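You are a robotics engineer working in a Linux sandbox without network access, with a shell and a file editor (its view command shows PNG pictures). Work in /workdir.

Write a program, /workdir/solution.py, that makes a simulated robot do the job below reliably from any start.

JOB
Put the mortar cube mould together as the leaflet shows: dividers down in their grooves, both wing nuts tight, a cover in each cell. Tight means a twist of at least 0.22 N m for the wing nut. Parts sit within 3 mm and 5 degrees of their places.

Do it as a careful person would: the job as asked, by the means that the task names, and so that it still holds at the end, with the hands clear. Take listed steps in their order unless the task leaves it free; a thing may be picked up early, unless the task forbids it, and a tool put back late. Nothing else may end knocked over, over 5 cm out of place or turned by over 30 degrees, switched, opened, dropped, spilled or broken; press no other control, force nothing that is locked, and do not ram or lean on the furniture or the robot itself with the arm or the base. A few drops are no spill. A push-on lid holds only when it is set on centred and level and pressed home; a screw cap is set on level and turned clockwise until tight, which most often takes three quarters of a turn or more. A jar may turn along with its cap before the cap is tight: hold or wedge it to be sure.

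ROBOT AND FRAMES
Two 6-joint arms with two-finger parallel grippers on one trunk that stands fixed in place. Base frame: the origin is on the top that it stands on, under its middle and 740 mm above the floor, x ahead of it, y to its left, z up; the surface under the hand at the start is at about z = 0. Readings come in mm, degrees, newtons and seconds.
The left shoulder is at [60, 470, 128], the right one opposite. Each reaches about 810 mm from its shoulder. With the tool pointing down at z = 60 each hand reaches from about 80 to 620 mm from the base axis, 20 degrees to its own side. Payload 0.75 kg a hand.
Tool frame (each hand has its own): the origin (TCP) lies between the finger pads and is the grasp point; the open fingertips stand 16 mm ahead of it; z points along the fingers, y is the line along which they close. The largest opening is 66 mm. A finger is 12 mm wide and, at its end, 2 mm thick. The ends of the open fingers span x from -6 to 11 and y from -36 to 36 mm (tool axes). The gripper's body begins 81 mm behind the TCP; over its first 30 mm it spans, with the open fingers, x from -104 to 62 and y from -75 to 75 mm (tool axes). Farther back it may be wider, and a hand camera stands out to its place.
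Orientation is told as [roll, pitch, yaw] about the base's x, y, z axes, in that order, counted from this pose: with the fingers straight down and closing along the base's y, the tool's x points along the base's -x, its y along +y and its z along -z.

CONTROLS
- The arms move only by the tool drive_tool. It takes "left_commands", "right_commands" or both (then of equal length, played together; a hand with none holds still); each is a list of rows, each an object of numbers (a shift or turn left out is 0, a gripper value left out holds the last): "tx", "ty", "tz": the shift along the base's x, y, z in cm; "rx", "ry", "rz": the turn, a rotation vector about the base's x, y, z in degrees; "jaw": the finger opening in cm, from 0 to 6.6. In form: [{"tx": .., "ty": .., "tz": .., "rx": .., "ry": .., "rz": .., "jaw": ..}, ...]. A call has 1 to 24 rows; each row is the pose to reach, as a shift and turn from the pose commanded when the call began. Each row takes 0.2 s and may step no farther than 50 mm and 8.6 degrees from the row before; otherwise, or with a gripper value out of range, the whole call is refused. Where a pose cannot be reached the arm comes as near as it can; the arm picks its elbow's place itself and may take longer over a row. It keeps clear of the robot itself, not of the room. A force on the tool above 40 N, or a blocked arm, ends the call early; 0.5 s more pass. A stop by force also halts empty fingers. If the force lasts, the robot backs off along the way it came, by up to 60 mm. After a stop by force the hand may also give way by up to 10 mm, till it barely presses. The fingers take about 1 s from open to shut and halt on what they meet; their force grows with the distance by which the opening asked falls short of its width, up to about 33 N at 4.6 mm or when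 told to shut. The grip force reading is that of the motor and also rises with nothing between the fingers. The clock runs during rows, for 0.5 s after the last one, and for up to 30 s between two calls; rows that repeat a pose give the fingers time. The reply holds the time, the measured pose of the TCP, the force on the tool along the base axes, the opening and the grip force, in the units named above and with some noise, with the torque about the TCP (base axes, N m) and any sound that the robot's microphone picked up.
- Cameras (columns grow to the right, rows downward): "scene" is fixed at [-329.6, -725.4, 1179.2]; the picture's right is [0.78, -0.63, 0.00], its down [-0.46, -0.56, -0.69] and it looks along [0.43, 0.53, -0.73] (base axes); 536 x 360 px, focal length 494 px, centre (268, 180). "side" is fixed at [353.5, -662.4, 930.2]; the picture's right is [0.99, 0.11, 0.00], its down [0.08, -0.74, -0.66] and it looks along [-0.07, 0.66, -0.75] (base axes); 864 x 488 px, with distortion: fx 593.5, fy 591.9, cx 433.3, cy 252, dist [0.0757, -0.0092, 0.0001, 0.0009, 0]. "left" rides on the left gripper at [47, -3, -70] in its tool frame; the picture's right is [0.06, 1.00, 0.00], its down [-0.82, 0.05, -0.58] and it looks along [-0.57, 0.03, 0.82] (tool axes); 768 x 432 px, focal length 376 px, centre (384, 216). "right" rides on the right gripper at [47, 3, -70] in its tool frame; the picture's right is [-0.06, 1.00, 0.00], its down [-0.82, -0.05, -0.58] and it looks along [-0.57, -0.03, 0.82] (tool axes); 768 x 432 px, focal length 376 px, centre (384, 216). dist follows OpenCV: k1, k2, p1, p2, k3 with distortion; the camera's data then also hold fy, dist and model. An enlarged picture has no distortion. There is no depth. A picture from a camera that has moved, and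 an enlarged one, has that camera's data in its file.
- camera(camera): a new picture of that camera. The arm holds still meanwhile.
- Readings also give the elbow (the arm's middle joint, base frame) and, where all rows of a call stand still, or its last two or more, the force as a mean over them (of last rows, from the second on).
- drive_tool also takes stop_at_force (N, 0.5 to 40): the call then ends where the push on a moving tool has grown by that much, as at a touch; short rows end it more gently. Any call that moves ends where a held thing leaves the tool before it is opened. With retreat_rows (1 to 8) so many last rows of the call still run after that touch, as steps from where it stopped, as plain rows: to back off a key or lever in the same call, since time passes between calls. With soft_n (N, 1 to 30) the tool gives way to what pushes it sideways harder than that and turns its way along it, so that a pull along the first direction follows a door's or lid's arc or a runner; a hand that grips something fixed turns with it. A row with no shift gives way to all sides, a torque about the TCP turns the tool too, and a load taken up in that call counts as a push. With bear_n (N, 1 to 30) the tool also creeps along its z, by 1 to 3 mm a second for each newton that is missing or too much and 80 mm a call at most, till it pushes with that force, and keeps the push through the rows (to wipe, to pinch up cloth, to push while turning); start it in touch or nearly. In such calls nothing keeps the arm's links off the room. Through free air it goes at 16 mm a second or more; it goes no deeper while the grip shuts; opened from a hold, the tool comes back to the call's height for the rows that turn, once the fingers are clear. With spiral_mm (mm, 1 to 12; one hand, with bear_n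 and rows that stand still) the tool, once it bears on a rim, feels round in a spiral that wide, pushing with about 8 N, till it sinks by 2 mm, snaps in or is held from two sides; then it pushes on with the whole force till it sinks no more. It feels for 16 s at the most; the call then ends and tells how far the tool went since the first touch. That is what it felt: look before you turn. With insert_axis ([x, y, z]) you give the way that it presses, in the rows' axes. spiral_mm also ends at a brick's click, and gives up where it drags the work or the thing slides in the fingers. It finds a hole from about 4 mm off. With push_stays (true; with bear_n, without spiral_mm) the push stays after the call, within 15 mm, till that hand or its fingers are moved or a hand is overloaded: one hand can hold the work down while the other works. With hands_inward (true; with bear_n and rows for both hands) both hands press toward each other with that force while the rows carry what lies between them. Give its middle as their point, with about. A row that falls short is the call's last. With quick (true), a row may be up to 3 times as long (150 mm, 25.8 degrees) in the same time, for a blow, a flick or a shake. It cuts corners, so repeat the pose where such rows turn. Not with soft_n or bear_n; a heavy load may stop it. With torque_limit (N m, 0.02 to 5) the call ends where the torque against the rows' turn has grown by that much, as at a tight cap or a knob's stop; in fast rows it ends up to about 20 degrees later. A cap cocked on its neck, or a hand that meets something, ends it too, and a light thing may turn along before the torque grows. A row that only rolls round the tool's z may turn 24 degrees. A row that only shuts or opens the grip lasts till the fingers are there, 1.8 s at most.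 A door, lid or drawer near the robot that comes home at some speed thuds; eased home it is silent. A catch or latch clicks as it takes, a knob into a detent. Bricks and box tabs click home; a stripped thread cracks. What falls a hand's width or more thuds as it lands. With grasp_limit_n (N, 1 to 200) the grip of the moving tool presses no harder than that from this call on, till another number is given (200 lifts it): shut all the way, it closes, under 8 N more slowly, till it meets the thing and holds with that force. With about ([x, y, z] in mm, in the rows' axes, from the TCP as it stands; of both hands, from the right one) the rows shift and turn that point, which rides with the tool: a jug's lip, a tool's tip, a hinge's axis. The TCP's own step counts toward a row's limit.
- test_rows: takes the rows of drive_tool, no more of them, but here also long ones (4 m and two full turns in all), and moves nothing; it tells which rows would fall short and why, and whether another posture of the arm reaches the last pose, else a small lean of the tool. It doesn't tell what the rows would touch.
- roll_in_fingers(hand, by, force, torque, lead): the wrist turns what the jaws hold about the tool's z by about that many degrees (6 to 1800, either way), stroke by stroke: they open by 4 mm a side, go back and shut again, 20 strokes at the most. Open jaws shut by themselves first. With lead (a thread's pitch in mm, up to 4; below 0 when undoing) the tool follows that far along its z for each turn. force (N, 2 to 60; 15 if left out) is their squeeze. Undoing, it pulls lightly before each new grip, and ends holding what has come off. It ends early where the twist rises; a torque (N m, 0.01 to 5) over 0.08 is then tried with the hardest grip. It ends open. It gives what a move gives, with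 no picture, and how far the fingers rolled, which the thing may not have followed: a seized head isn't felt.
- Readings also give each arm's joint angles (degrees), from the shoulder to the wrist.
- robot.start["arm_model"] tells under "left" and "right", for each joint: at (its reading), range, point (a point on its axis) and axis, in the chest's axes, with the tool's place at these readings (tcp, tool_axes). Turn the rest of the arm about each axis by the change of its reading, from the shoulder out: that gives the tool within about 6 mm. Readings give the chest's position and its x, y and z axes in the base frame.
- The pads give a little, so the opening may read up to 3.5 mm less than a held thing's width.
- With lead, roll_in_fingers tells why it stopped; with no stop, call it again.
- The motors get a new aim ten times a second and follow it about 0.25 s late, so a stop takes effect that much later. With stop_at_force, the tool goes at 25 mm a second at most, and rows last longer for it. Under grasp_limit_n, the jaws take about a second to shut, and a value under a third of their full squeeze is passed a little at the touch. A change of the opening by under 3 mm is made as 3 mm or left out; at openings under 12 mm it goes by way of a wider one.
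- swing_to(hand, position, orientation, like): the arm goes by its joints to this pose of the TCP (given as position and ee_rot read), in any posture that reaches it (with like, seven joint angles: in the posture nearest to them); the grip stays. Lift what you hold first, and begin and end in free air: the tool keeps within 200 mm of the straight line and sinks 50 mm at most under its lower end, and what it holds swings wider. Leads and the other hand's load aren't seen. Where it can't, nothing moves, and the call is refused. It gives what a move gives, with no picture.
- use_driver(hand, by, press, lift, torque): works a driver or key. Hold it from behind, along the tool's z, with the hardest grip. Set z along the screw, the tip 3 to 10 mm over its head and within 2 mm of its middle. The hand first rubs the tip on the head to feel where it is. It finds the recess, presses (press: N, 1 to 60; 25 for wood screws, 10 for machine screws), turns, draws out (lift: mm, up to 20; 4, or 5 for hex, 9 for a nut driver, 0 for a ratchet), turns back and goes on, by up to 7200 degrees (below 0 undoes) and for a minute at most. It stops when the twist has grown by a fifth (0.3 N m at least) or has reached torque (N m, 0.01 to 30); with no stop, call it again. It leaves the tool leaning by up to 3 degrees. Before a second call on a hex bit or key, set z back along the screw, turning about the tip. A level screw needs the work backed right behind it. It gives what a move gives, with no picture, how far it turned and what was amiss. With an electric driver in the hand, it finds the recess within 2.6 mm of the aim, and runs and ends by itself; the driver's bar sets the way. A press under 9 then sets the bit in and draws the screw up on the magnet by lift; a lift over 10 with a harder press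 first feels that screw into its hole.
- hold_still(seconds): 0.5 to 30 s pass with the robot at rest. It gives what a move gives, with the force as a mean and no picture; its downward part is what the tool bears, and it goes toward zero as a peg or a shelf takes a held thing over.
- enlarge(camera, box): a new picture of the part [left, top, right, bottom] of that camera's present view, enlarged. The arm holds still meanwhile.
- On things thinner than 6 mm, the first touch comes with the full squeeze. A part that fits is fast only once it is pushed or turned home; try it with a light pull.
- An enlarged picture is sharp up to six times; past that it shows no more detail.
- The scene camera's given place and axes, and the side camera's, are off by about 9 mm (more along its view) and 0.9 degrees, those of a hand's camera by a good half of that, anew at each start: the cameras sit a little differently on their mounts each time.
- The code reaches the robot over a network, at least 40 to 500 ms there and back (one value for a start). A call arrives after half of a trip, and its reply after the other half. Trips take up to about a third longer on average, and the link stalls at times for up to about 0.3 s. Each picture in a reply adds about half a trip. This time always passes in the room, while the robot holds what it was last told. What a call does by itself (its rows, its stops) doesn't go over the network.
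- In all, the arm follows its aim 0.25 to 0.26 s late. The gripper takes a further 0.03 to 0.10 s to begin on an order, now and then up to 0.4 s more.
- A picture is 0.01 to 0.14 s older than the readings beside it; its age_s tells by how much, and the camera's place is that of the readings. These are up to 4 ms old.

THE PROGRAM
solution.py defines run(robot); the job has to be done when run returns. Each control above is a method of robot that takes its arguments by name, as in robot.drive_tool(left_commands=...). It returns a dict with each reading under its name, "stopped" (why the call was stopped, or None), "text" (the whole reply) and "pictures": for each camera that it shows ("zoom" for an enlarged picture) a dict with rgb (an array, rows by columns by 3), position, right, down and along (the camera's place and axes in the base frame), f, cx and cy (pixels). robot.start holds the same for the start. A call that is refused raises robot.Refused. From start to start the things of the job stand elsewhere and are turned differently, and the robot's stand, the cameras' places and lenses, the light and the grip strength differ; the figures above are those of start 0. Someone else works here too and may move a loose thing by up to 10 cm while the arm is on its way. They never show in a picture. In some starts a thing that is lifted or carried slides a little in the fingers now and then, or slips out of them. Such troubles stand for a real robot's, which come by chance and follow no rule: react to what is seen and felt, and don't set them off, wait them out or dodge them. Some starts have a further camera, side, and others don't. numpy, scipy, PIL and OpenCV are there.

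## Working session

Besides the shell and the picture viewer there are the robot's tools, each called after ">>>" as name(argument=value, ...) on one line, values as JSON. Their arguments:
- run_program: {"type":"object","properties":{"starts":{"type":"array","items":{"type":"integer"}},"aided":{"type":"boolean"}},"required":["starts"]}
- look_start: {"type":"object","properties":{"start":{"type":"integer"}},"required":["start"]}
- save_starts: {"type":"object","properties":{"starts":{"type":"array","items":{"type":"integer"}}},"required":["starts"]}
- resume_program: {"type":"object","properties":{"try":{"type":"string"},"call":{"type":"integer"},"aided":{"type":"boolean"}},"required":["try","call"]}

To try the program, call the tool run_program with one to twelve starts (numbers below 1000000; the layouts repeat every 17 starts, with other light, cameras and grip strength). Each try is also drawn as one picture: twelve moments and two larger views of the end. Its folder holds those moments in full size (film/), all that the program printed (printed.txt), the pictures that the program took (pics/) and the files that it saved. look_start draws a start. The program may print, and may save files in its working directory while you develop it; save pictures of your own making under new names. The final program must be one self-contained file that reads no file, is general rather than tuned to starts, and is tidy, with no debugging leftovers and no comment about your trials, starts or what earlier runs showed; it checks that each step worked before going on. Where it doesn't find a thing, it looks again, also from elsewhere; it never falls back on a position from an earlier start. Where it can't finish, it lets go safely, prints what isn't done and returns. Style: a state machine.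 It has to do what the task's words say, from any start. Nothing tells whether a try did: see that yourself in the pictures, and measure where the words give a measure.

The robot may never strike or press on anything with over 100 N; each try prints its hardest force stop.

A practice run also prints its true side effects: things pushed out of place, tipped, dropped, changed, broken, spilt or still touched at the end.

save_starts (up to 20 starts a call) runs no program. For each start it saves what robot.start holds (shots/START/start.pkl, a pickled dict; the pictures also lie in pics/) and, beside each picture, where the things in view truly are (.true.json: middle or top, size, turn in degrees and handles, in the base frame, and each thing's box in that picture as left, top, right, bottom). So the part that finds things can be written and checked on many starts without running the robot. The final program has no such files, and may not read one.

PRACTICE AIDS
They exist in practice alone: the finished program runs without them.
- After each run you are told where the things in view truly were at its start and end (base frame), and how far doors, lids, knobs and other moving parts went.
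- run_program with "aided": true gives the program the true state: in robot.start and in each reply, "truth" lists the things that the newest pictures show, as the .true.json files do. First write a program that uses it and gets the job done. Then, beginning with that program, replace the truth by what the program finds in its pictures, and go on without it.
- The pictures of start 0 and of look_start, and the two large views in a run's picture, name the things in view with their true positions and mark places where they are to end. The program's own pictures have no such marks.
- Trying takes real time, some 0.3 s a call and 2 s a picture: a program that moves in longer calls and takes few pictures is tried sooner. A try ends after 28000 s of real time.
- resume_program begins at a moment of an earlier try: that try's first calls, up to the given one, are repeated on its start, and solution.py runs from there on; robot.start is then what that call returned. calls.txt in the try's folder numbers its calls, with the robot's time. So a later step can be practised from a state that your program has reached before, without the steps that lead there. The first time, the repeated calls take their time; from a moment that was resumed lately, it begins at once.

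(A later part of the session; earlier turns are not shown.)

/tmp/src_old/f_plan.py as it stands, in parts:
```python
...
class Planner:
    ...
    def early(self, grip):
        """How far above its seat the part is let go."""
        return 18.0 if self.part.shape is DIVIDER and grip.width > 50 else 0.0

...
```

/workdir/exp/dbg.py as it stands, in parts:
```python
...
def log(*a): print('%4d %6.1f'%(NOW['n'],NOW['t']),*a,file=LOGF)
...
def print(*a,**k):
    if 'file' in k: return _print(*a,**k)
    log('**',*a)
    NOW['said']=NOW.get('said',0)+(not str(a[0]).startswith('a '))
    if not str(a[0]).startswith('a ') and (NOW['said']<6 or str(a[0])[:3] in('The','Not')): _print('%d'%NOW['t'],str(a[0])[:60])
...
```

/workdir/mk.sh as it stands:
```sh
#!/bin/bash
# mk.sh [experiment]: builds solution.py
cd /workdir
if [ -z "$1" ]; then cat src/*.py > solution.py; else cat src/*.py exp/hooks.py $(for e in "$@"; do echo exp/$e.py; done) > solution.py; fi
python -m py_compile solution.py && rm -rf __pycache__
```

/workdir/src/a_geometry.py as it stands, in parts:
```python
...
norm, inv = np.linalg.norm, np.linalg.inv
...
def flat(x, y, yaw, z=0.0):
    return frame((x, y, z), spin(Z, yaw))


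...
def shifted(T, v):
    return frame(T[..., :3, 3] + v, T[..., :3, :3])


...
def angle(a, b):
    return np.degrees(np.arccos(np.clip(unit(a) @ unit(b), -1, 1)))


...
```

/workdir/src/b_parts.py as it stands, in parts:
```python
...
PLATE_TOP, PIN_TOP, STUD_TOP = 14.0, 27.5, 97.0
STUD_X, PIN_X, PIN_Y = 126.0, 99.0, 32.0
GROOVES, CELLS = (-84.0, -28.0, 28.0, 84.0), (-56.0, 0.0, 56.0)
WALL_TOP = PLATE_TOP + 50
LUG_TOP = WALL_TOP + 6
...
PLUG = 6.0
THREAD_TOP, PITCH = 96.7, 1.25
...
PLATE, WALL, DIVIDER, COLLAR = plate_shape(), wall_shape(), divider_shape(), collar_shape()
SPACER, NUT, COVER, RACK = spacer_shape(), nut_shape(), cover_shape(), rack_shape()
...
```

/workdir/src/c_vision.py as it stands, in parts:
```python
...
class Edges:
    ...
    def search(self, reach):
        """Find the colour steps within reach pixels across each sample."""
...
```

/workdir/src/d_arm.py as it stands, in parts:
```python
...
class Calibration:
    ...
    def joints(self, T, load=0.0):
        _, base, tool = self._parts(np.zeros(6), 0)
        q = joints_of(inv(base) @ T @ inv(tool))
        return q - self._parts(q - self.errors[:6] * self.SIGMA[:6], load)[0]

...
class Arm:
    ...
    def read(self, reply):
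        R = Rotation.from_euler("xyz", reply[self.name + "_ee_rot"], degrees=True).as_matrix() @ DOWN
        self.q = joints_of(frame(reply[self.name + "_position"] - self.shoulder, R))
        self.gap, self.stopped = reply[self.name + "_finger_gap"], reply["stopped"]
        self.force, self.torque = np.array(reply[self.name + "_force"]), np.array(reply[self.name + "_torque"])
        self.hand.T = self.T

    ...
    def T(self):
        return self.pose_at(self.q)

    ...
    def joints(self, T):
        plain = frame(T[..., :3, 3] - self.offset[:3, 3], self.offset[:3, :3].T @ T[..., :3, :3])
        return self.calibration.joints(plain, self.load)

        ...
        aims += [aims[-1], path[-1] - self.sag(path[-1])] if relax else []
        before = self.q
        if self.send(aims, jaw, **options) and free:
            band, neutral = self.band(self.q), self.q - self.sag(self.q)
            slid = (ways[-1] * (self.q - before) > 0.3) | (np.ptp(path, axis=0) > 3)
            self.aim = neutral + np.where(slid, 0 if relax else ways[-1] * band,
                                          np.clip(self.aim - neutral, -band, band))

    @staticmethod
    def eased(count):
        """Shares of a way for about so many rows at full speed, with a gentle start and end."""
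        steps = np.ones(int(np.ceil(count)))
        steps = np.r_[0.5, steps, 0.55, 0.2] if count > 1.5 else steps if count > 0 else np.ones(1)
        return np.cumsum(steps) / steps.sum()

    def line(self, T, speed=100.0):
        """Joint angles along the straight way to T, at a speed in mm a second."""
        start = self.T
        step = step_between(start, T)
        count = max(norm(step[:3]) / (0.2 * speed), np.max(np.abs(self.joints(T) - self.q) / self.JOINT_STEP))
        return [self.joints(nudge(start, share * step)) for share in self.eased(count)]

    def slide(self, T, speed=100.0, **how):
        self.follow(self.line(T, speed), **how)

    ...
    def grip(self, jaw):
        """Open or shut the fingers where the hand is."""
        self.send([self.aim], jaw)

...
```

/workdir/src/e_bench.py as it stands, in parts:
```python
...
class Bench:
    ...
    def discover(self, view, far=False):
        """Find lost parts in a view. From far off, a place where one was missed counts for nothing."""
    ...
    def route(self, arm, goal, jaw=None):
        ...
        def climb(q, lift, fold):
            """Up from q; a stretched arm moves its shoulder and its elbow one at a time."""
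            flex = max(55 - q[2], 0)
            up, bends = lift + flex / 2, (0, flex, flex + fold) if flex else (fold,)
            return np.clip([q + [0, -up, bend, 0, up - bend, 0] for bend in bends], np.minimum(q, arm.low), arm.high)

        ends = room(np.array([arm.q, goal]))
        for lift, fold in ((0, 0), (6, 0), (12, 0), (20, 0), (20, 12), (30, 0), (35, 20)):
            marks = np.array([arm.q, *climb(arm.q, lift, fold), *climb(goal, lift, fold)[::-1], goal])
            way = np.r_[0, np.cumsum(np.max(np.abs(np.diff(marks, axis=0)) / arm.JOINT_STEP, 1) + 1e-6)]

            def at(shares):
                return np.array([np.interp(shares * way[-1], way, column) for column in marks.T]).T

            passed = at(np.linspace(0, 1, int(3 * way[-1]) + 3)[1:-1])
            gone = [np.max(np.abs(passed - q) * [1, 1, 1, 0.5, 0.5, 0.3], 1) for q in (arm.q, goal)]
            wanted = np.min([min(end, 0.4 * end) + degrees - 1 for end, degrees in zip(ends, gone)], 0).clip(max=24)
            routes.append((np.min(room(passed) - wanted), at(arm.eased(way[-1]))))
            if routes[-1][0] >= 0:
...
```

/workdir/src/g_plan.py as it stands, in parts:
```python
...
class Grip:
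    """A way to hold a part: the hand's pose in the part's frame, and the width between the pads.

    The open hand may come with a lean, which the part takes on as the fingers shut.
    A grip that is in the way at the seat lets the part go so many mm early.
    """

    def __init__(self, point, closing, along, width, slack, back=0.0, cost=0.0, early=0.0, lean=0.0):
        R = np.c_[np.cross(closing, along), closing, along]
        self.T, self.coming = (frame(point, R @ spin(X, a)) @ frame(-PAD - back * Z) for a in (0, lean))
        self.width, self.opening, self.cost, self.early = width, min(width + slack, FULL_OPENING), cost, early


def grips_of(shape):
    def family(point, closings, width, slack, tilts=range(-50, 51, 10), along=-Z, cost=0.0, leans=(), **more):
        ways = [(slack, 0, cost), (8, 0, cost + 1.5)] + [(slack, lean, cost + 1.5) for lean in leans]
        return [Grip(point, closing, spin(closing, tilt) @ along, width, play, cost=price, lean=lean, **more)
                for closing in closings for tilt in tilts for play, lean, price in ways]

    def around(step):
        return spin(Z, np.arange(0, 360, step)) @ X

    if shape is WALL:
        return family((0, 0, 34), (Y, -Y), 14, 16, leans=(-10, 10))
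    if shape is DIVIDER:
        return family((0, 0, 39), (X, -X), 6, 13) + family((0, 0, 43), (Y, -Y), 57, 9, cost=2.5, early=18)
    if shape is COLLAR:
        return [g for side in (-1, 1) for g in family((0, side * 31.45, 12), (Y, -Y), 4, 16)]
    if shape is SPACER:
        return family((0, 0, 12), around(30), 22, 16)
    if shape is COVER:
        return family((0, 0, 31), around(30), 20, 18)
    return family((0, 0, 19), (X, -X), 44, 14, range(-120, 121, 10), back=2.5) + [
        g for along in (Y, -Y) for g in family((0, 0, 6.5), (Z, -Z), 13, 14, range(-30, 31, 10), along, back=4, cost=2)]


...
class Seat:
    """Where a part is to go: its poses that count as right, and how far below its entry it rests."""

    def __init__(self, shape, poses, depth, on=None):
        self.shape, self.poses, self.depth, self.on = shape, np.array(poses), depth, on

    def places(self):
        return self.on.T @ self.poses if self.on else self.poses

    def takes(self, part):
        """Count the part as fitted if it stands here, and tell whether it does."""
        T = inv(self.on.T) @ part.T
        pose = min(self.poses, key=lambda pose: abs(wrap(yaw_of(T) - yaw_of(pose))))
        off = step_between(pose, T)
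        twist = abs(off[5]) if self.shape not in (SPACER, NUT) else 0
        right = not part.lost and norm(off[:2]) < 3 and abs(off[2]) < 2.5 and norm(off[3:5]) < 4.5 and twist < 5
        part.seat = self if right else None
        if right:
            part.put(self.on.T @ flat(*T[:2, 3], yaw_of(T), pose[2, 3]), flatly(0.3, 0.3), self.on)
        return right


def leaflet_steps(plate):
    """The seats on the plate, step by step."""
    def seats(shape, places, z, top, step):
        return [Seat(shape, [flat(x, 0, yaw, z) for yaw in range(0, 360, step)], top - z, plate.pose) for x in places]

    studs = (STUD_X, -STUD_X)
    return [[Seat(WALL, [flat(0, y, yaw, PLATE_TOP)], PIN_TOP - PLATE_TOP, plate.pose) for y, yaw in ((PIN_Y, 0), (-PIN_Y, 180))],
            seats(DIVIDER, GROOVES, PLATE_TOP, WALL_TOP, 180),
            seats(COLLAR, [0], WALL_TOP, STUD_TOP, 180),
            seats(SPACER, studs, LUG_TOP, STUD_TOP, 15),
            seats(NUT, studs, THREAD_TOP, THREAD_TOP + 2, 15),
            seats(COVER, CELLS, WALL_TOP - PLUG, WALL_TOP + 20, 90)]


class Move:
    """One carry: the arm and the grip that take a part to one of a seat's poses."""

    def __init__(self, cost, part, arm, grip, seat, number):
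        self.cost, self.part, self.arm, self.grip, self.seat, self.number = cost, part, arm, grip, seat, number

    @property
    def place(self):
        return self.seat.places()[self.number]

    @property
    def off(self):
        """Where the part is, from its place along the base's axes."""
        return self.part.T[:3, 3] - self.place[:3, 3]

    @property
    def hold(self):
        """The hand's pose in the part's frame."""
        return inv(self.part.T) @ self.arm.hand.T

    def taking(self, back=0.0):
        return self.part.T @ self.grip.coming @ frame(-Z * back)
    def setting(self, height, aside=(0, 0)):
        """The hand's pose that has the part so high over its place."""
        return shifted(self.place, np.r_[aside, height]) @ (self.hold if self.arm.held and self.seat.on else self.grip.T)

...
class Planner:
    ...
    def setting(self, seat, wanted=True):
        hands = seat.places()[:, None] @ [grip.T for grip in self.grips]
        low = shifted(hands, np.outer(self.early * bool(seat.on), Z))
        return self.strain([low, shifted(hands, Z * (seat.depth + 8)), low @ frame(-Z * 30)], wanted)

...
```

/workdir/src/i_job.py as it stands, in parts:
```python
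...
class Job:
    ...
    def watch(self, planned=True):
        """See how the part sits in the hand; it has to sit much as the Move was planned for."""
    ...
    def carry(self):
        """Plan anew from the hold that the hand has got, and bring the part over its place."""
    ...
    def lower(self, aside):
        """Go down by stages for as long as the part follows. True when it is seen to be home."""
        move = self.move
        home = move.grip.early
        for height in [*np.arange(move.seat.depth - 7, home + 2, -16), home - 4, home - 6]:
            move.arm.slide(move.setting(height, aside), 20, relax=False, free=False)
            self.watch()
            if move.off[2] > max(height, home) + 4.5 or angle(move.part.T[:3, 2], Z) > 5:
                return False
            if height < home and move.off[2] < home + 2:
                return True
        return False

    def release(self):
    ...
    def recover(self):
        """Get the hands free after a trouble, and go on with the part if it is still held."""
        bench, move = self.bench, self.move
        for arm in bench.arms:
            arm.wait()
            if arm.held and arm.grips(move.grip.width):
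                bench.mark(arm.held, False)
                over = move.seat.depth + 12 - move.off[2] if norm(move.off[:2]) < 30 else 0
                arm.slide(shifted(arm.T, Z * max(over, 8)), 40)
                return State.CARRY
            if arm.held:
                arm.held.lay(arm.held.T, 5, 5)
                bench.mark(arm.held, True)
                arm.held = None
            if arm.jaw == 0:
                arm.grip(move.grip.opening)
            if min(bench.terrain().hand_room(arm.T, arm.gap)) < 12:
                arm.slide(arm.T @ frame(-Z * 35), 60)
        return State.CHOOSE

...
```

```bash
cd /workdir; mkdir -p backup/src_0330; cp src/*.py backup/src_0330/; python - <<'EOF'
import re
def sub(path, old, new, n=1):
    s=open(path).read(); assert s.count(old)>=1, (path, old); open(path,'w').write(s.replace(old,new,n))
A='src/d_arm.py'; B='src/e_bench.py'; P='src/g_plan.py'; J='src/i_job.py'
sub(A,'''    @staticmethod
    def eased(count):''','''    def duration(self, path):
        """The rows that each leg of a path needs. Near full stretch a brisk move reads as a large force."""
        steps = np.abs(np.diff(path, axis=0)) / self.JOINT_STEP
        steps[:, 1:3] /= ((np.minimum(path[1:], path[:-1])[:, 2:3] - 38) / 45).clip(0.2, 1)
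        return steps.max(1)

    @staticmethod
    def eased(count):''')
sub(A,'''np.max(np.abs(self.joints(T) - self.q) / self.JOINT_STEP))''','''self.duration(np.array([self.q, self.joints(T)]))[0])''')
sub(B,'''            marks = np.array([arm.q, *climb(arm.q, lift, fold), *climb(goal, lift, fold)[::-1], goal])
            way = np.r_[0, np.cumsum(np.max(np.abs(np.diff(marks, axis=0)) / arm.JOINT_STEP, 1) + 1e-6)]
''','''            marks = [arm.q, *climb(arm.q, lift, fold), *climb(goal, lift, fold)[::-1], goal]
            marks = np.vstack([np.linspace(a, b, 8) for a, b in zip(marks, marks[1:])])
            way = np.r_[0, np.cumsum(arm.duration(marks) + 1e-6)]
''')
sub(P,'''    A grip that is in the way at the seat lets the part go so many mm early.''','''    Where the fingers would be in the way, or would make the part bind, they let it go so many mm early.''')
sub(P,'''family((0, side * 31.45, 12), (Y, -Y), 4, 16)]''','''family((0, side * 31.45, 12), (Y, -Y), 4, 16, early=24)]''')
sub(P,'''    """Where a part is to go: its poses that count as right, and how far below its entry it rests."""

    def __init__(self, shape, poses, depth, on=None):
        self.shape, self.poses, self.depth, self.on = shape, np.array(poses), depth, on
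''','''    """Where a part is to go: its poses that count as right, and how far below its entry it rests.

    From the height guided on down, the part slides home by itself.
    """

    def __init__(self, shape, poses, depth, guided=0.0, on=None):
        self.shape, self.poses, self.depth, self.guided, self.on = shape, np.array(poses), depth, guided, on
''')
sub(P,'''    def seats(shape, places, z, top, step):
        return [Seat(shape, [flat(x, 0, yaw, z) for yaw in range(0, 360, step)], top - z, plate.pose) for x in places]
''','''    def seats(shape, places, z, top, guided, step):
        return [Seat(shape, [flat(x, 0, yaw, z) for yaw in range(0, 360, step)], top - z, guided, plate.pose) for x in places]
''')
sub(P,'''PIN_TOP - PLATE_TOP, plate.pose) for y, yaw in ((PIN_Y, 0), (-PIN_Y, 180))],
            seats(DIVIDER, GROOVES, PLATE_TOP, WALL_TOP, 180),
            seats(COLLAR, [0], WALL_TOP, STUD_TOP, 180),
            seats(SPACER, studs, LUG_TOP, STUD_TOP, 15),
            seats(NUT, studs, THREAD_TOP, THREAD_TOP + 2, 15),
            seats(COVER, CELLS, WALL_TOP - PLUG, WALL_TOP + 20, 90)]''','''PIN_TOP - PLATE_TOP, 5, plate.pose)
             for y, yaw in ((PIN_Y, 0), (-PIN_Y, 180))],
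            seats(DIVIDER, GROOVES, PLATE_TOP, WALL_TOP, 28, 180),
            seats(COLLAR, [0], WALL_TOP, STUD_TOP, 30.5, 180),
            seats(SPACER, studs, LUG_TOP, STUD_TOP, 16, 15),
            seats(NUT, studs, THREAD_TOP, THREAD_TOP + 2, 2.5, 15),
            seats(COVER, CELLS, WALL_TOP - PLUG, WALL_TOP + 20, 3.5, 90)]''')
sub(P,'''    @property
    def hold(self):''','''    @property
    def foot(self):
        """How high the corners of the part's foot are over its place."""
        points = self.part.shape.points
        return carry(inv(self.place) @ self.part.T, points[points[:, 2] < 0.1])[:, 2]

    @property
    def hold(self):''')
sub(J,'''        """Go down by stages for as long as the part follows. True when it is seen to be home."""
        move = self.move
        home = move.grip.early
        for height in [*np.arange(move.seat.depth - 7, home + 2, -16), home - 4, home - 6]:
            move.arm.slide(move.setting(height, aside), 20, relax=False, free=False)
            self.watch()
            if move.off[2] > max(height, home) + 4.5 or angle(move.part.T[:3, 2], Z) > 5:
                return False
            if height < home and move.off[2] < home + 2:
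                return True
        return False
''','''        """Go down by stages for as long as the part follows. True when it is home, or will slide there."""
        move = self.move
        end = move.grip.early or -4
        for height in [*np.arange(move.seat.depth - 7, end + 4, -16), end, end - 2]:
            move.arm.slide(move.setting(height, aside), 20, relax=False, free=False)
            self.watch(planned=False)
            top, upright = move.foot.max(), angle(move.part.T[:3, 2], Z) < 5
            if top > max(height, 0) + 5.5 or not upright or height <= end and top < max(end, 0) + 3:
                break
        if top < move.seat.guided and upright:
            return True
        move.arm.slide(shifted(move.arm.T, Z * 4), 20)
        self.watch()
        return False
''')
sub(J,'''                over = move.seat.depth + 12 - move.off[2] if norm(move.off[:2]) < 30 else 0''','''                over = move.seat.depth + 12 - move.foot.min() if norm(move.off[:2]) < 30 and move.seat.on else 0''')
EOF
./mk.sh dbg; cat > tools/sum.py <<'EOF'
import sys,glob,re
for d in sorted(glob.glob('/workdir/runs/%s*'%sys.argv[1])):
    L=open(d+'/log.txt').read().split('\n'); print('==',d.split('/')[-1],int(d.split('start')[-1])%17,L[-2][:90])
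    c=0; lows=[]
    for l in L[:-2]:
        if '** a ' in l: c+=1
        elif re.search(r'\*\*|LOST|heard|Traceback|-> SPOT|lower False|discover.*\[\(.*\] missing \[\] $',l): print('  [%d]'%c,re.sub(r'\s+',' ',l.replace('; the commanded pose is now the measured one','').replace('the readings are from after the stop',''))[:150])
EOF
```

```text
(no output)
```

>>> run_program(starts=[62,68,73,75,76,77,78,80,81,82,83,84], aided=true)

```text
start 62: the program ran to its end; ended at 1560 s after 953 calls; force stops 0; side effects: none; picture: runs/033_start62/film.png
truly, at the start (base frame, mm): mould plate middle [324.0, 127.0, 49.0], turned -91.0 degrees; mould wall middle [496.0, 126.0, 25.0], turned -87.0 degrees; mould wall middle [319.0, -285.0, 25.0], turned 4.0 degrees; divider middle [271.0, 463.0, 31.0], turned -117.0 degrees; divider middle [255.0, 431.0, 31.0], turned -117.0 degrees; divider middle [238.0, 399.0, 31.0], turned -117.0 degrees; divider middle [222.0, 367.0, 31.0], turned -117.0 degrees; filling collar middle [365.0, -198.0, 10.0], turned 4.0 degrees; spacer middle [421.0, 183.0, 10.0], turned -98.0 degrees; spacer middle [149.0, -2.0, 10.0], turned -8.0 degrees; cell cover middle [598.0, 472.0, 20.0], turned 84.0 degrees; cell cover middle [402.0, 325.0, 20.0], turned 156.0 degrees; cell cover middle [200.0, 271.0, 20.0], turned -36.0 degrees; wing nut middle [176.0, 144.0, 9.0], turned -39.0 degrees; wing nut middle [208.0, -24.0, 9.0], turned 55.0 degrees; pier brick middle [438.0, -359.0, 17.0], turned 93.0 degrees
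truly, at the end (base frame, mm): mould plate middle [324.0, 127.0, 49.0], turned -91.0 degrees; mould wall middle [356.0, 126.0, 39.0], turned -91.0 degrees; mould wall middle [292.0, 127.0, 39.0], turned 89.0 degrees; divider middle [324.0, 154.0, 39.0], turned -91.0 degrees; divider middle [323.0, 98.0, 39.0], turned -91.0 degrees; divider middle [323.0, 42.0, 39.0], turned 89.0 degrees; divider middle [325.0, 210.0, 39.0], turned -91.0 degrees; filling collar middle [324.0, 127.0, 74.0], turned 89.0 degrees; spacer middle [326.0, 252.0, 80.0], turned 33.0 degrees; spacer middle [322.0, 0.0, 80.0], turned 51.0 degrees; cell cover middle [323.0, 70.0, 78.0], turned -91.0 degrees; cell cover middle [324.0, 125.0, 78.0], turned -91.0 degrees; cell cover middle [325.0, 182.0, 78.0], turned 89.0 degrees; wing nut middle [326.0, 253.0, 102.0], turned 172.0 degrees; wing nut middle [322.0, 1.0, 102.0], turned -12.0 degrees; keystone middle [474.0, -780.0, 36.0], turned -95.0 degrees
1559 The mould is together.

start 68: the program ran to its end; ended at 1424 s after 930 calls; force stops 0; side effects: none; picture: runs/033_start68/film.png
truly, at the start (base frame, mm): mould plate middle [352.0, 115.0, 49.0], turned -90.0 degrees; mould wall middle [521.0, 466.0, 25.0], turned -107.0 degrees; mould wall middle [478.0, 70.0, 25.0], turned 98.0 degrees; divider middle [217.0, 392.0, 31.0], turned -107.0 degrees; divider middle [206.0, 357.0, 31.0], turned -107.0 degrees; divider middle [196.0, 323.0, 31.0], turned -107.0 degrees; divider middle [186.0, 288.0, 31.0], turned -107.0 degrees; filling collar middle [284.0, -204.0, 10.0], turned -9.0 degrees; spacer middle [266.0, -26.0, 10.0], turned 116.0 degrees; spacer middle [472.0, -130.0, 10.0], turned -40.0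 degrees; cell cover middle [217.0, 177.0, 20.0], turned -115.0 degrees; cell cover middle [298.0, 357.0, 20.0], turned 1.0 degrees; cell cover middle [387.0, 325.0, 20.0], turned 111.0 degrees; wing nut middle [151.0, 59.0, 9.0], turned -149.0 degrees; wing nut middle [416.0, -89.0, 9.0], turned -52.0 degrees; pier brick middle [438.0, -359.0, 17.0], turned 93.0 degrees
truly, at the end (base frame, mm): mould plate middle [352.0, 115.0, 49.0], turned -90.0 degrees; mould wall middle [320.0, 115.0, 39.0], turned 90.0 degrees; mould wall middle [384.0, 114.0, 39.0], turned -90.0 degrees; divider middle [353.0, 30.0, 39.0], turned -90.0 degrees; divider middle [353.0, 86.0, 39.0], turned 90.0 degrees; divider middle [353.0, 199.0, 39.0], turned -90.0 degrees; divider middle [353.0, 143.0, 39.0], turned -90.0 degrees; filling collar middle [352.0, 115.0, 74.0], turned 90.0 degrees; spacer middle [352.0, 241.0, 80.0], turned -109.0 degrees; spacer middle [352.0, -11.0, 80.0], turned -9.0 degrees; cell cover middle [219.0, 181.0, 20.0], turned -111.0 degrees; cell cover middle [298.0, 357.0, 20.0], turned 1.0 degrees; cell cover middle [387.0, 325.0, 20.0], turned 111.0 degrees; wing nut middle [215.0, 145.0, 9.0], turned 49.0 degrees; wing nut middle [352.0, -11.0, 109.0], turned -165.0 degrees; keystone middle [474.0, -780.0, 36.0], turned -95.0 degrees
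289 reach: the divider has moved a little
362 insert: the divider has slid in the fingers
430 insert: the divider has slid in the fingers
482 insert: the divider has slid in the fingers
662 insert: the divider has slid in the fingers
1423 Not done: wing nut, cover, cover, cover, tightening the wing

start 73: the program ran to its end; ended at 595 s after 311 calls; force stops 0; side effects: none; picture: runs/033_start73/film.png
truly, at the start (base frame, mm): mould plate middle [350.0, 113.0, 49.0], turned -88.0 degrees; mould wall middle [476.0, 132.0, 25.0], turned 74.0 degrees; mould wall middle [189.0, 149.0, 25.0], turned 98.0 degrees; divider middle [269.0, 404.0, 31.0], turned -94.0 degrees; divider middle [266.0, 368.0, 31.0], turned -94.0 degrees; divider middle [264.0, 332.0, 31.0], turned -94.0 degrees; divider middle [261.0, 297.0, 31.0], turned -94.0 degrees; filling collar middle [377.0, -190.0, 10.0], turned 0.0 degrees; spacer middle [65.0, 225.0, 10.0], turned 165.0 degrees; spacer middle [256.0, -289.0, 10.0], turned -63.0 degrees; cell cover middle [365.0, 359.0, 20.0], turned 50.0 degrees; cell cover middle [333.0, 531.0, 20.0], turned 25.0 degrees; cell cover middle [492.0, 368.0, 20.0], turned 143.0 degrees; wing nut middle [111.0, 33.0, 9.0], turned -1.0 degrees; wing nut middle [180.0, -32.0, 9.0], turned -66.0 degrees; pier brick middle [438.0, -359.0, 17.0], turned 93.0 degrees
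truly, at the end (base frame, mm): mould plate middle [350.0, 113.0, 49.0], turned -88.0 degrees; mould wall middle [317.0, 112.0, 39.0], turned 92.0 degrees; mould wall middle [382.0, 113.0, 39.0], turned -88.0 degrees; divider middle [270.0, 407.0, 31.0], turned -94.0 degrees; divider middle [267.0, 374.0, 31.0], turned -95.0 degrees; divider middle [264.0, 338.0, 31.0], turned -95.0 degrees; divider middle [348.0, 140.0, 39.0], turned 92.0 degrees; filling collar middle [377.0, -190.0, 10.0], turned 0.0 degrees; spacer middle [65.0, 225.0, 10.0], turned 165.0 degrees; spacer middle [256.0, -289.0, 10.0], turned -63.0 degrees; cell cover middle [365.0, 359.0, 20.0], turned 50.0 degrees; cell cover middle [333.0, 531.0, 20.0], turned 25.0 degrees; cell cover middle [492.0, 368.0, 20.0], turned 143.0 degrees; wing nut middle [111.0, 33.0, 9.0], turned -1.0 degrees; wing nut middle [180.0, -32.0, 9.0], turned -66.0 degrees; keystone middle [474.0, -780.0, 36.0], turned -95.0 degrees
356 insert: the divider is not seen in the hand
366 carry: the divider is not seen in the hand
375 carry: the divider is not seen in the hand
384 carry: the divider is not seen in the hand
393 carry: the divider is not seen in the hand
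594 Not done: divider, divider, divider, divider, collar, spacer

start 75: the program ran to its end; ended at 1167 s after 895 calls; force stops 0; side effects: none; picture: runs/033_start75/film.png
truly, at the start (base frame, mm): mould plate middle [349.0, 77.0, 49.0], turned -91.0 degrees; mould wall middle [482.0, 239.0, 25.0], turned -84.0 degrees; mould wall middle [436.0, 21.0, 25.0], turned 92.0 degrees; divider middle [297.0, 420.0, 31.0], turned -68.0 degrees; divider middle [310.0, 387.0, 31.0], turned -68.0 degrees; divider middle [324.0, 354.0, 31.0], turned -68.0 degrees; divider middle [337.0, 320.0, 31.0], turned -68.0 degrees; filling collar middle [341.0, -190.0, 10.0], turned 3.0 degrees; spacer middle [258.0, 11.0, 10.0], turned -58.0 degrees; spacer middle [279.0, -287.0, 10.0], turned 119.0 degrees; cell cover middle [451.0, 507.0, 20.0], turned 124.0 degrees; cell cover middle [420.0, 329.0, 20.0], turned 88.0 degrees; cell cover middle [220.0, 224.0, 20.0], turned 136.0 degrees; wing nut middle [478.0, -38.0, 9.0], turned -87.0 degrees; wing nut middle [194.0, 35.0, 9.0], turned -4.0 degrees; slotted block middle [317.0, 370.0, 8.0], turned -68.0 degrees
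truly, at the end (base frame, mm): mould plate middle [349.0, 76.0, 49.0], turned -91.0 degrees; mould wall middle [318.0, 76.0, 39.0], turned -91.0 degrees; mould wall middle [382.0, 75.0, 39.0], turned -91.0 degrees; divider middle [297.0, 420.0, 31.0], turned -68.0 degrees; divider middle [310.0, 387.0, 31.0], turned -68.0 degrees; divider middle [210.0, 122.0, 25.0], turned 120.0 degrees; divider middle [215.0, 343.0, 25.0], turned -1.0 degrees; filling collar middle [341.0, -190.0, 10.0], turned 3.0 degrees; spacer middle [258.0, 11.0, 10.0], turned -58.0 degrees; spacer middle [279.0, -287.0, 10.0], turned 119.0 degrees; cell cover middle [451.0, 507.0, 20.0], turned 124.0 degrees; cell cover middle [420.0, 329.0, 20.0], turned 88.0 degrees; cell cover middle [220.0, 224.0, 20.0], turned 136.0 degrees; wing nut middle [478.0, -38.0, 9.0], turned -87.0 degrees; wing nut middle [194.0, 35.0, 9.0], turned -4.0 degrees; keystone middle [474.0, -780.0, 36.0], turned -95.0 degrees
320 insert: the divider has slid in the fingers
347 insert: the divider has slid in the fingers
398 insert: the divider has slid in the fingers
544 insert: the divider has slid in the fingers
689 insert: the divider has slid in the fingers
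1167 Not done: divider, divider, divider, divider, collar, spacer

start 76: the program ran to its end; ended at 1648 s after 1003 calls; force stops 0; side effects: none; picture: runs/033_start76/film.png
truly, at the start (base frame, mm): mould plate middle [263.0, 241.0, 49.0], turned -170.0 degrees; mould wall middle [502.0, 276.0, 25.0], turned -84.0 degrees; mould wall middle [404.0, 39.0, 25.0], turned 177.0 degrees; divider middle [244.0, 481.0, 31.0], turned -109.0 degrees; divider middle [232.0, 446.0, 31.0], turned -109.0 degrees; divider middle [221.0, 412.0, 31.0], turned -109.0 degrees; divider middle [209.0, 378.0, 31.0], turned -109.0 degrees; filling collar middle [179.0, -147.0, 10.0], turned -154.0 degrees; spacer middle [178.0, 111.0, 10.0], turned 111.0 degrees; spacer middle [508.0, -91.0, 10.0], turned -169.0 degrees; cell cover middle [366.0, 541.0, 20.0], turned -115.0 degrees; cell cover middle [632.0, 453.0, 20.0], turned -25.0 degrees; cell cover middle [356.0, 433.0, 20.0], turned 50.0 degrees; wing nut middle [142.0, 17.0, 9.0], turned 149.0 degrees; wing nut middle [366.0, -76.0, 9.0], turned 139.0 degrees; arch slab middle [362.0, -575.0, 45.0], turned -90.0 degrees
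truly, at the end (base frame, mm): mould plate middle [263.0, 241.0, 49.0], turned -170.0 degrees; mould wall middle [269.0, 210.0, 39.0], turned -170.0 degrees; mould wall middle [257.0, 273.0, 39.0], turned 10.0 degrees; divider middle [291.0, 246.0, 39.0], turned -170.0 degrees; divider middle [346.0, 255.0, 39.0], turned 10.0 degrees; divider middle [180.0, 226.0, 39.0], turned -169.0 degrees; divider middle [235.0, 237.0, 39.0], turned -170.0 degrees; filling collar middle [263.0, 242.0, 74.0], turned -170.0 degrees; spacer middle [387.0, 263.0, 80.0], turned 32.0 degrees; spacer middle [139.0, 220.0, 80.0], turned 32.0 degrees; cell cover middle [207.0, 231.0, 78.0], turned 10.0 degrees; cell cover middle [318.0, 250.0, 78.0], turned -170.0 degrees; cell cover middle [264.0, 242.0, 78.0], turned 10.0 degrees; wing nut middle [387.0, 264.0, 102.0], turned 171.0 degrees; wing nut middle [139.0, 219.0, 102.0], turned 12.0 degrees; skewback middle [348.0, -836.0, 19.0], turned -94.0 degrees
203 carry: the left hand was stopped: stopped in row 17 (left ha
214 reach: the wall is not where it was
227 reach: the wall is not where it was
240 reach: the wall is not where it was
253 reach: the wall is not where it was
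1647 The mould is together.

start 77: the program ran to its end; ended at 3522 s after 1942 calls; force stops 0; side effects: none; picture: runs/033_start77/film.png
truly, at the start (base frame, mm): mould plate middle [358.0, 43.0, 49.0], turned -91.0 degrees; mould wall middle [390.0, 430.0, 25.0], turned -107.0 degrees; mould wall middle [476.0, -33.0, 25.0], turned 72.0 degrees; divider middle [284.0, 482.0, 31.0], turned -88.0 degrees; divider middle [285.0, 446.0, 31.0], turned -88.0 degrees; divider middle [287.0, 410.0, 31.0], turned -88.0 degrees; divider middle [288.0, 374.0, 31.0], turned -88.0 degrees; filling collar middle [335.0, -202.0, 10.0], turned 0.0 degrees; spacer middle [257.0, 35.0, 10.0], turned -97.0 degrees; spacer middle [156.0, -131.0, 10.0], turned 86.0 degrees; cell cover middle [148.0, 191.0, 20.0], turned -121.0 degrees; cell cover middle [62.0, 270.0, 20.0], turned 79.0 degrees; cell cover middle [315.0, 265.0, 20.0], turned -35.0 degrees; wing nut middle [234.0, -89.0, 9.0], turned -16.0 degrees; wing nut middle [423.0, -280.0, 9.0], turned -31.0 degrees; pier brick middle [438.0, -359.0, 17.0], turned 93.0 degrees
truly, at the end (base frame, mm): mould plate middle [358.0, 43.0, 49.0], turned -91.0 degrees; mould wall middle [326.0, 43.0, 39.0], turned 89.0 degrees; mould wall middle [391.0, 42.0, 39.0], turned -91.0 degrees; divider middle [357.0, -41.0, 39.0], turned 89.0 degrees; divider middle [360.0, 127.0, 39.0], turned -90.0 degrees; divider middle [358.0, 15.0, 39.0], turned 89.0 degrees; divider middle [359.0, 71.0, 39.0], turned -91.0 degrees; filling collar middle [354.0, -25.0, 74.0], turned -89.0 degrees; spacer middle [360.0, 170.0, 24.0], turned -28.0 degrees; spacer middle [357.0, -83.0, 24.0], turned -45.0 degrees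; cell cover middle [148.0, 191.0, 20.0], turned -121.0 degrees; cell cover middle [62.0, 270.0, 20.0], turned 79.0 degrees; cell cover middle [315.0, 265.0, 20.0], turned -35.0 degrees; wing nut middle [234.0, -89.0, 9.0], turned -16.0 degrees; wing nut middle [423.0, -280.0, 9.0], turned -31.0 degrees; keystone middle [474.0, -780.0, 36.0], turned -95.0 degrees
433 insert: the divider has slid in the fingers
520 insert: the divider has slid in the fingers
570 insert: the divider has slid in the fingers
617 insert: the divider has slid in the fingers
677 insert: the divider has slid in the fingers
3522 Not done: spacer, spacer, wing nut, wing nut, cover, cover,

start 78: the program ran to its end; ended at 2253 s after 1182 calls; force stops 0; side effects: none; picture: runs/033_start78/film.png
truly, at the start (base frame, mm): mould plate middle [212.0, 165.0, 49.0], turned 173.0 degrees; mould wall middle [449.0, 276.0, 25.0], turned -82.0 degrees; mould wall middle [480.0, -36.0, 25.0], turned 71.0 degrees; divider middle [310.0, 391.0, 31.0], turned -101.0 degrees; divider middle [303.0, 356.0, 31.0], turned -101.0 degrees; divider middle [296.0, 320.0, 31.0], turned -101.0 degrees; divider middle [289.0, 285.0, 31.0], turned -101.0 degrees; filling collar middle [230.0, 10.0, 10.0], turned -167.0 degrees; spacer middle [411.0, 126.0, 10.0], turned 7.0 degrees; spacer middle [362.0, -243.0, 10.0], turned 44.0 degrees; cell cover middle [408.0, 485.0, 20.0], turned 113.0 degrees; cell cover middle [283.0, 468.0, 20.0], turned 78.0 degrees; cell cover middle [508.0, 465.0, 20.0], turned 144.0 degrees; wing nut middle [217.0, -146.0, 9.0], turned 84.0 degrees; wing nut middle [298.0, -265.0, 9.0], turned 147.0 degrees; pier brick middle [438.0, -359.0, 17.0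], turned 93.0 degrees
truly, at the end (base frame, mm): mould plate middle [212.0, 165.0, 49.0], turned 173.0 degrees; mould wall middle [217.0, 197.0, 39.0], turned -7.0 degrees; mould wall middle [209.0, 133.0, 39.0], turned 173.0 degrees; divider middle [130.0, 176.0, 39.0], turned -7.0 degrees; divider middle [185.0, 169.0, 39.0], turned -7.0 degrees; divider middle [296.0, 154.0, 39.0], turned -7.0 degrees; divider middle [240.0, 161.0, 39.0], turned 173.0 degrees; filling collar middle [212.0, 165.0, 74.0], turned 173.0 degrees; spacer middle [338.0, 149.0, 80.0], turned 150.0 degrees; spacer middle [88.0, 181.0, 80.0], turned 66.0 degrees; cell cover middle [268.0, 157.0, 78.0], turned 173.0 degrees; cell cover middle [157.0, 172.0, 78.0], turned 83.0 degrees; cell cover middle [213.0, 164.0, 78.0], turned -7.0 degrees; wing nut middle [337.0, 149.0, 102.0], turned -38.0 degrees; wing nut middle [88.0, 181.0, 102.0], turned 23.0 degrees; keystone middle [474.0, -780.0, 36.0], turned -95.0 degrees
648 insert: the divider has slid in the fingers
818 insert: the divider has slid in the fingers
930 insert: the divider has slid in the fingers
2253 The mould is together.

start 80: the program ran to its end; ended at 507 s after 312 calls; force stops 0; side effects: none; picture: runs/033_start80/film.png
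truly, at the start (base frame, mm): mould plate middle [352.0, 65.0, 49.0], turned -90.0 degrees; mould wall middle [229.0, 156.0, 25.0], turned 96.0 degrees; mould wall middle [446.0, -80.0, 25.0], turned 96.0 degrees; divider middle [130.0, 305.0, 31.0], turned -85.0 degrees; divider middle [133.0, 269.0, 31.0], turned -85.0 degrees; divider middle [137.0, 233.0, 31.0], turned -85.0 degrees; divider middle [140.0, 198.0, 31.0], turned -85.0 degrees; filling collar middle [543.0, -294.0, 10.0], turned 2.0 degrees; spacer middle [298.0, -124.0, 10.0], turned 38.0 degrees; spacer middle [162.0, -90.0, 10.0], turned 140.0 degrees; cell cover middle [320.0, 489.0, 20.0], turned 99.0 degrees; cell cover middle [328.0, 300.0, 20.0], turned 23.0 degrees; cell cover middle [460.0, 295.0, 20.0], turned 119.0 degrees; wing nut middle [468.0, 145.0, 9.0], turned -36.0 degrees; wing nut middle [505.0, -206.0, 9.0], turned 103.0 degrees; pier brick middle [438.0, -409.0, 17.0], turned 93.0 degrees
truly, at the end (base frame, mm): mould plate middle [352.0, 65.0, 49.0], turned -90.0 degrees; mould wall middle [320.0, 64.0, 39.0], turned 90.0 degrees; mould wall middle [385.0, 65.0, 39.0], turned -90.0 degrees; divider middle [129.0, 309.0, 31.0], turned -84.0 degrees; divider middle [353.0, 92.0, 39.0], turned -90.0 degrees; divider middle [136.0, 237.0, 31.0], turned -84.0 degrees; divider middle [140.0, 202.0, 31.0], turned -84.0 degrees; filling collar middle [543.0, -294.0, 10.0], turned 2.0 degrees; spacer middle [298.0, -124.0, 10.0], turned 38.0 degrees; spacer middle [162.0, -90.0, 10.0], turned 140.0 degrees; cell cover middle [320.0, 489.0, 20.0], turned 99.0 degrees; cell cover middle [328.0, 300.0, 20.0], turned 23.0 degrees; cell cover middle [460.0, 295.0, 20.0], turned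 119.0 degrees; wing nut middle [468.0, 145.0, 9.0], turned -36.0 degrees; wing nut middle [505.0, -206.0, 9.0], turned 103.0 degrees; keystone middle [474.0, -830.0, 36.0], turned -95.0 degrees
364 carry: the left hand was stopped: stopped in row 5 (left han
371 carry: the left hand was stopped: stopped in row 4 (left han
382 carry: the left hand was stopped: stopped in row 5 (left han
388 carry: the left hand was stopped: stopped in row 4 (left han
444 reach: the left hand was stopped: stopped in row 19 (left ha
507 Not done: divider, divider, divider, collar, spacer, spacer,

start 81: the program ran to its end; ended at 2226 s after 1217 calls; force stops 0; side effects: none; picture: runs/033_start81/film.png
truly, at the start (base frame, mm): mould plate middle [360.0, 67.0, 49.0], turned -93.0 degrees; mould wall middle [474.0, 210.0, 25.0], turned -91.0 degrees; mould wall middle [494.0, -75.0, 25.0], turned 84.0 degrees; divider middle [396.0, 372.0, 31.0], turned -124.0 degrees; divider middle [375.0, 342.0, 31.0], turned -124.0 degrees; divider middle [355.0, 313.0, 31.0], turned -124.0 degrees; divider middle [335.0, 283.0, 31.0], turned -124.0 degrees; filling collar middle [296.0, -276.0, 10.0], turned 15.0 degrees; spacer middle [138.0, 89.0, 10.0], turned 56.0 degrees; spacer middle [256.0, -29.0, 10.0], turned -142.0 degrees; cell cover middle [144.0, 164.0, 20.0], turned -96.0 degrees; cell cover middle [228.0, 206.0, 20.0], turned -50.0 degrees; cell cover middle [210.0, 291.0, 20.0], turned -102.0 degrees; wing nut middle [371.0, -155.0, 9.0], turned 114.0 degrees; wing nut middle [221.0, 119.0, 9.0], turned -104.0 degrees; pier brick middle [438.0, -409.0, 17.0], turned 93.0 degrees
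truly, at the end (base frame, mm): mould plate middle [360.0, 67.0, 49.0], turned -93.0 degrees; mould wall middle [328.0, 68.0, 39.0], turned 87.0 degrees; mould wall middle [392.0, 65.0, 39.0], turned -93.0 degrees; divider middle [362.0, 95.0, 39.0], turned 87.0 degrees; divider middle [359.0, 39.0, 39.0], turned 87.0 degrees; divider middle [356.0, -18.0, 39.0], turned -93.0 degrees; divider middle [365.0, 151.0, 39.0], turned -93.0 degrees; filling collar middle [360.0, 66.0, 74.0], turned 87.0 degrees; spacer middle [368.0, 193.0, 80.0], turned 95.0 degrees; spacer middle [353.0, -59.0, 80.0], turned 110.0 degrees; cell cover middle [358.0, 10.0, 78.0], turned -3.0 degrees; cell cover middle [361.0, 66.0, 78.0], turned -93.0 degrees; cell cover middle [363.0, 123.0, 78.0], turned -4.0 degrees; wing nut middle [353.0, -59.0, 102.0], turned -13.0 degrees; wing nut middle [368.0, 193.0, 102.0], turned 171.0 degrees; keystone middle [474.0, -830.0, 36.0], turned -95.0 degrees
542 insert: the divider has slid in the fingers
650 reach: the divider has moved a little
730 insert: the divider has slid in the fingers
790 insert: the divider has slid in the fingers
831 insert: the divider has slid in the fingers
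2225 The mould is together.

start 82: the program ran to its end; ended at 1471 s after 804 calls; force stops 0; side effects: none; picture: runs/033_start82/film.png
truly, at the start (base frame, mm): mould plate middle [213.0, 44.0, 49.0], turned 1.0 degrees; mould wall middle [447.0, 239.0, 25.0], turned -95.0 degrees; mould wall middle [468.0, -4.0, 25.0], turned -90.0 degrees; divider middle [344.0, 286.0, 31.0], turned -112.0 degrees; divider middle [331.0, 252.0, 31.0], turned -112.0 degrees; divider middle [317.0, 219.0, 31.0], turned -112.0 degrees; divider middle [304.0, 186.0, 31.0], turned -112.0 degrees; filling collar middle [289.0, -236.0, 10.0], turned 11.0 degrees; spacer middle [144.0, 202.0, 10.0], turned 150.0 degrees; spacer middle [397.0, -35.0, 10.0], turned 90.0 degrees; cell cover middle [243.0, 447.0, 20.0], turned -150.0 degrees; cell cover middle [416.0, 573.0, 20.0], turned -38.0 degrees; cell cover middle [419.0, 414.0, 20.0], turned -128.0 degrees; wing nut middle [225.0, -53.0, 9.0], turned -2.0 degrees; wing nut middle [493.0, 221.0, 9.0], turned -94.0 degrees; pier brick middle [438.0, -359.0, 17.0], turned 93.0 degrees
truly, at the end (base frame, mm): mould plate middle [213.0, 43.0, 49.0], turned 1.0 degrees; mould wall middle [211.0, 76.0, 39.0], turned 1.0 degrees; mould wall middle [213.0, 11.0, 39.0], turned -179.0 degrees; divider middle [185.0, 43.0, 39.0], turned 1.0 degrees; divider middle [241.0, 43.0, 39.0], turned -179.0 degrees; divider middle [296.0, 45.0, 39.0], turned 1.0 degrees; divider middle [128.0, 42.0, 39.0], turned -178.0 degrees; filling collar middle [213.0, 44.0, 74.0], turned -179.0 degrees; spacer middle [339.0, 46.0, 80.0], turned 43.0 degrees; spacer middle [87.0, 40.0, 80.0], turned 171.0 degrees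; cell cover middle [243.0, 447.0, 20.0], turned -150.0 degrees; cell cover middle [416.0, 573.0, 20.0], turned -38.0 degrees; cell cover middle [419.0, 414.0, 20.0], turned -128.0 degrees; wing nut middle [87.0, 40.0, 109.0], turned -134.0 degrees; wing nut middle [339.0, 46.0, 109.0], turned -28.0 degrees; keystone middle [474.0, -780.0, 36.0], turned -95.0 degrees
903 insert: the divider does not go down
1102 release: the spacer does not sit right
1240 release: the spacer does not sit right
1423 tighten: no room to turn a wing nut
1427 tighten: no room to turn a wing nut
1470 Not done: cover, cover, cover, tightening the wing nuts

start 83: the program ran to its end; ended at 1895 s after 1097 calls; force stops 0; side effects: none; picture: runs/033_start83/film.png
truly, at the start (base frame, mm): mould plate middle [359.0, 66.0, 49.0], turned -88.0 degrees; mould wall middle [486.0, 204.0, 25.0], turned -80.0 degrees; mould wall middle [453.0, -59.0, 25.0], turned 91.0 degrees; divider middle [324.0, 372.0, 31.0], turned -61.0 degrees; divider middle [342.0, 341.0, 31.0], turned -61.0 degrees; divider middle [360.0, 309.0, 31.0], turned -61.0 degrees; divider middle [377.0, 278.0, 31.0], turned -61.0 degrees; filling collar middle [353.0, -240.0, 10.0], turned 5.0 degrees; spacer middle [226.0, -30.0, 10.0], turned 153.0 degrees; spacer middle [502.0, -125.0, 10.0], turned -53.0 degrees; cell cover middle [276.0, 460.0, 20.0], turned 66.0 degrees; cell cover middle [221.0, 364.0, 20.0], turned -179.0 degrees; cell cover middle [408.0, 498.0, 20.0], turned 98.0 degrees; wing nut middle [131.0, -122.0, 9.0], turned -145.0 degrees; wing nut middle [196.0, -117.0, 9.0], turned -138.0 degrees; slotted block middle [351.0, 325.0, 8.0], turned -61.0 degrees
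truly, at the end (base frame, mm): mould plate middle [360.0, 66.0, 49.0], turned -88.0 degrees; mould wall middle [328.0, 65.0, 39.0], turned 92.0 degrees; mould wall middle [392.0, 67.0, 39.0], turned -88.0 degrees; divider middle [362.0, -18.0, 39.0], turned 92.0 degrees; divider middle [357.0, 150.0, 39.0], turned 92.0 degrees; divider middle [361.0, 38.0, 39.0], turned -88.0 degrees; divider middle [360.0, 94.0, 39.0], turned -88.0 degrees; filling collar middle [360.0, 66.0, 74.0], turned 92.0 degrees; spacer middle [355.0, 192.0, 80.0], turned 169.0 degrees; spacer middle [363.0, -60.0, 80.0], turned -38.0 degrees; cell cover middle [358.0, 122.0, 78.0], turned -88.0 degrees; cell cover middle [361.0, 9.0, 78.0], turned 1.0 degrees; cell cover middle [360.0, 65.0, 78.0], turned -88.0 degrees; wing nut middle [356.0, 192.0, 102.0], turned 112.0 degrees; wing nut middle [363.0, -60.0, 102.0], turned 61.0 degrees; keystone middle [474.0, -830.0, 36.0], turned -95.0 degrees
632 insert: the divider has slid in the fingers
1895 The mould is together.

start 84: the program ran to its end; ended at 1963 s after 1090 calls; force stops 0; side effects: none; picture: runs/033_start84/film.png
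truly, at the start (base frame, mm): mould plate middle [308.0, 121.0, 49.0], turned -95.0 degrees; mould wall middle [133.0, 233.0, 25.0], turned -112.0 degrees; mould wall middle [488.0, -25.0, 25.0], turned 102.0 degrees; divider middle [283.0, 419.0, 31.0], turned -94.0 degrees; divider middle [280.0, 383.0, 31.0], turned -94.0 degrees; divider middle [278.0, 347.0, 31.0], turned -94.0 degrees; divider middle [276.0, 311.0, 31.0], turned -94.0 degrees; filling collar middle [447.0, -240.0, 10.0], turned 11.0 degrees; spacer middle [499.0, 162.0, 10.0], turned 18.0 degrees; spacer middle [170.0, -77.0, 10.0], turned -47.0 degrees; cell cover middle [380.0, 342.0, 20.0], turned 60.0 degrees; cell cover middle [615.0, 441.0, 20.0], turned -13.0 degrees; cell cover middle [406.0, 456.0, 20.0], turned -121.0 degrees; wing nut middle [412.0, -41.0, 9.0], turned -109.0 degrees; wing nut middle [170.0, 29.0, 9.0], turned 43.0 degrees; pier brick middle [438.0, -359.0, 17.0], turned 93.0 degrees
truly, at the end (base frame, mm): mould plate middle [308.0, 121.0, 49.0], turned -95.0 degrees; mould wall middle [341.0, 118.0, 39.0], turned -95.0 degrees; mould wall middle [276.0, 123.0, 39.0], turned 85.0 degrees; divider middle [317.0, 204.0, 39.0], turned 85.0 degrees; divider middle [305.0, 92.0, 39.0], turned 85.0 degrees; divider middle [302.0, 36.0, 39.0], turned 85.0 degrees; divider middle [310.0, 148.0, 39.0], turned -95.0 degrees; filling collar middle [308.0, 121.0, 74.0], turned 85.0 degrees; spacer middle [319.0, 246.0, 80.0], turned 164.0 degrees; spacer middle [298.0, -5.0, 80.0], turned -102.0 degrees; cell cover middle [313.0, 177.0, 78.0], turned 175.0 degrees; cell cover middle [303.0, 64.0, 78.0], turned -95.0 degrees; cell cover middle [308.0, 119.0, 78.0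], turned 85.0 degrees; wing nut middle [297.0, -5.0, 102.0], turned -2.0 degrees; wing nut middle [319.0, 246.0, 102.0], turned -169.0 degrees; keystone middle [474.0, -780.0, 36.0], turned -95.0 degrees
163 carry: the wall has slid in the fingers
359 reach: the divider has moved a little
1513 tighten: the fingers came down on a wing
1962 The mould is together.
```

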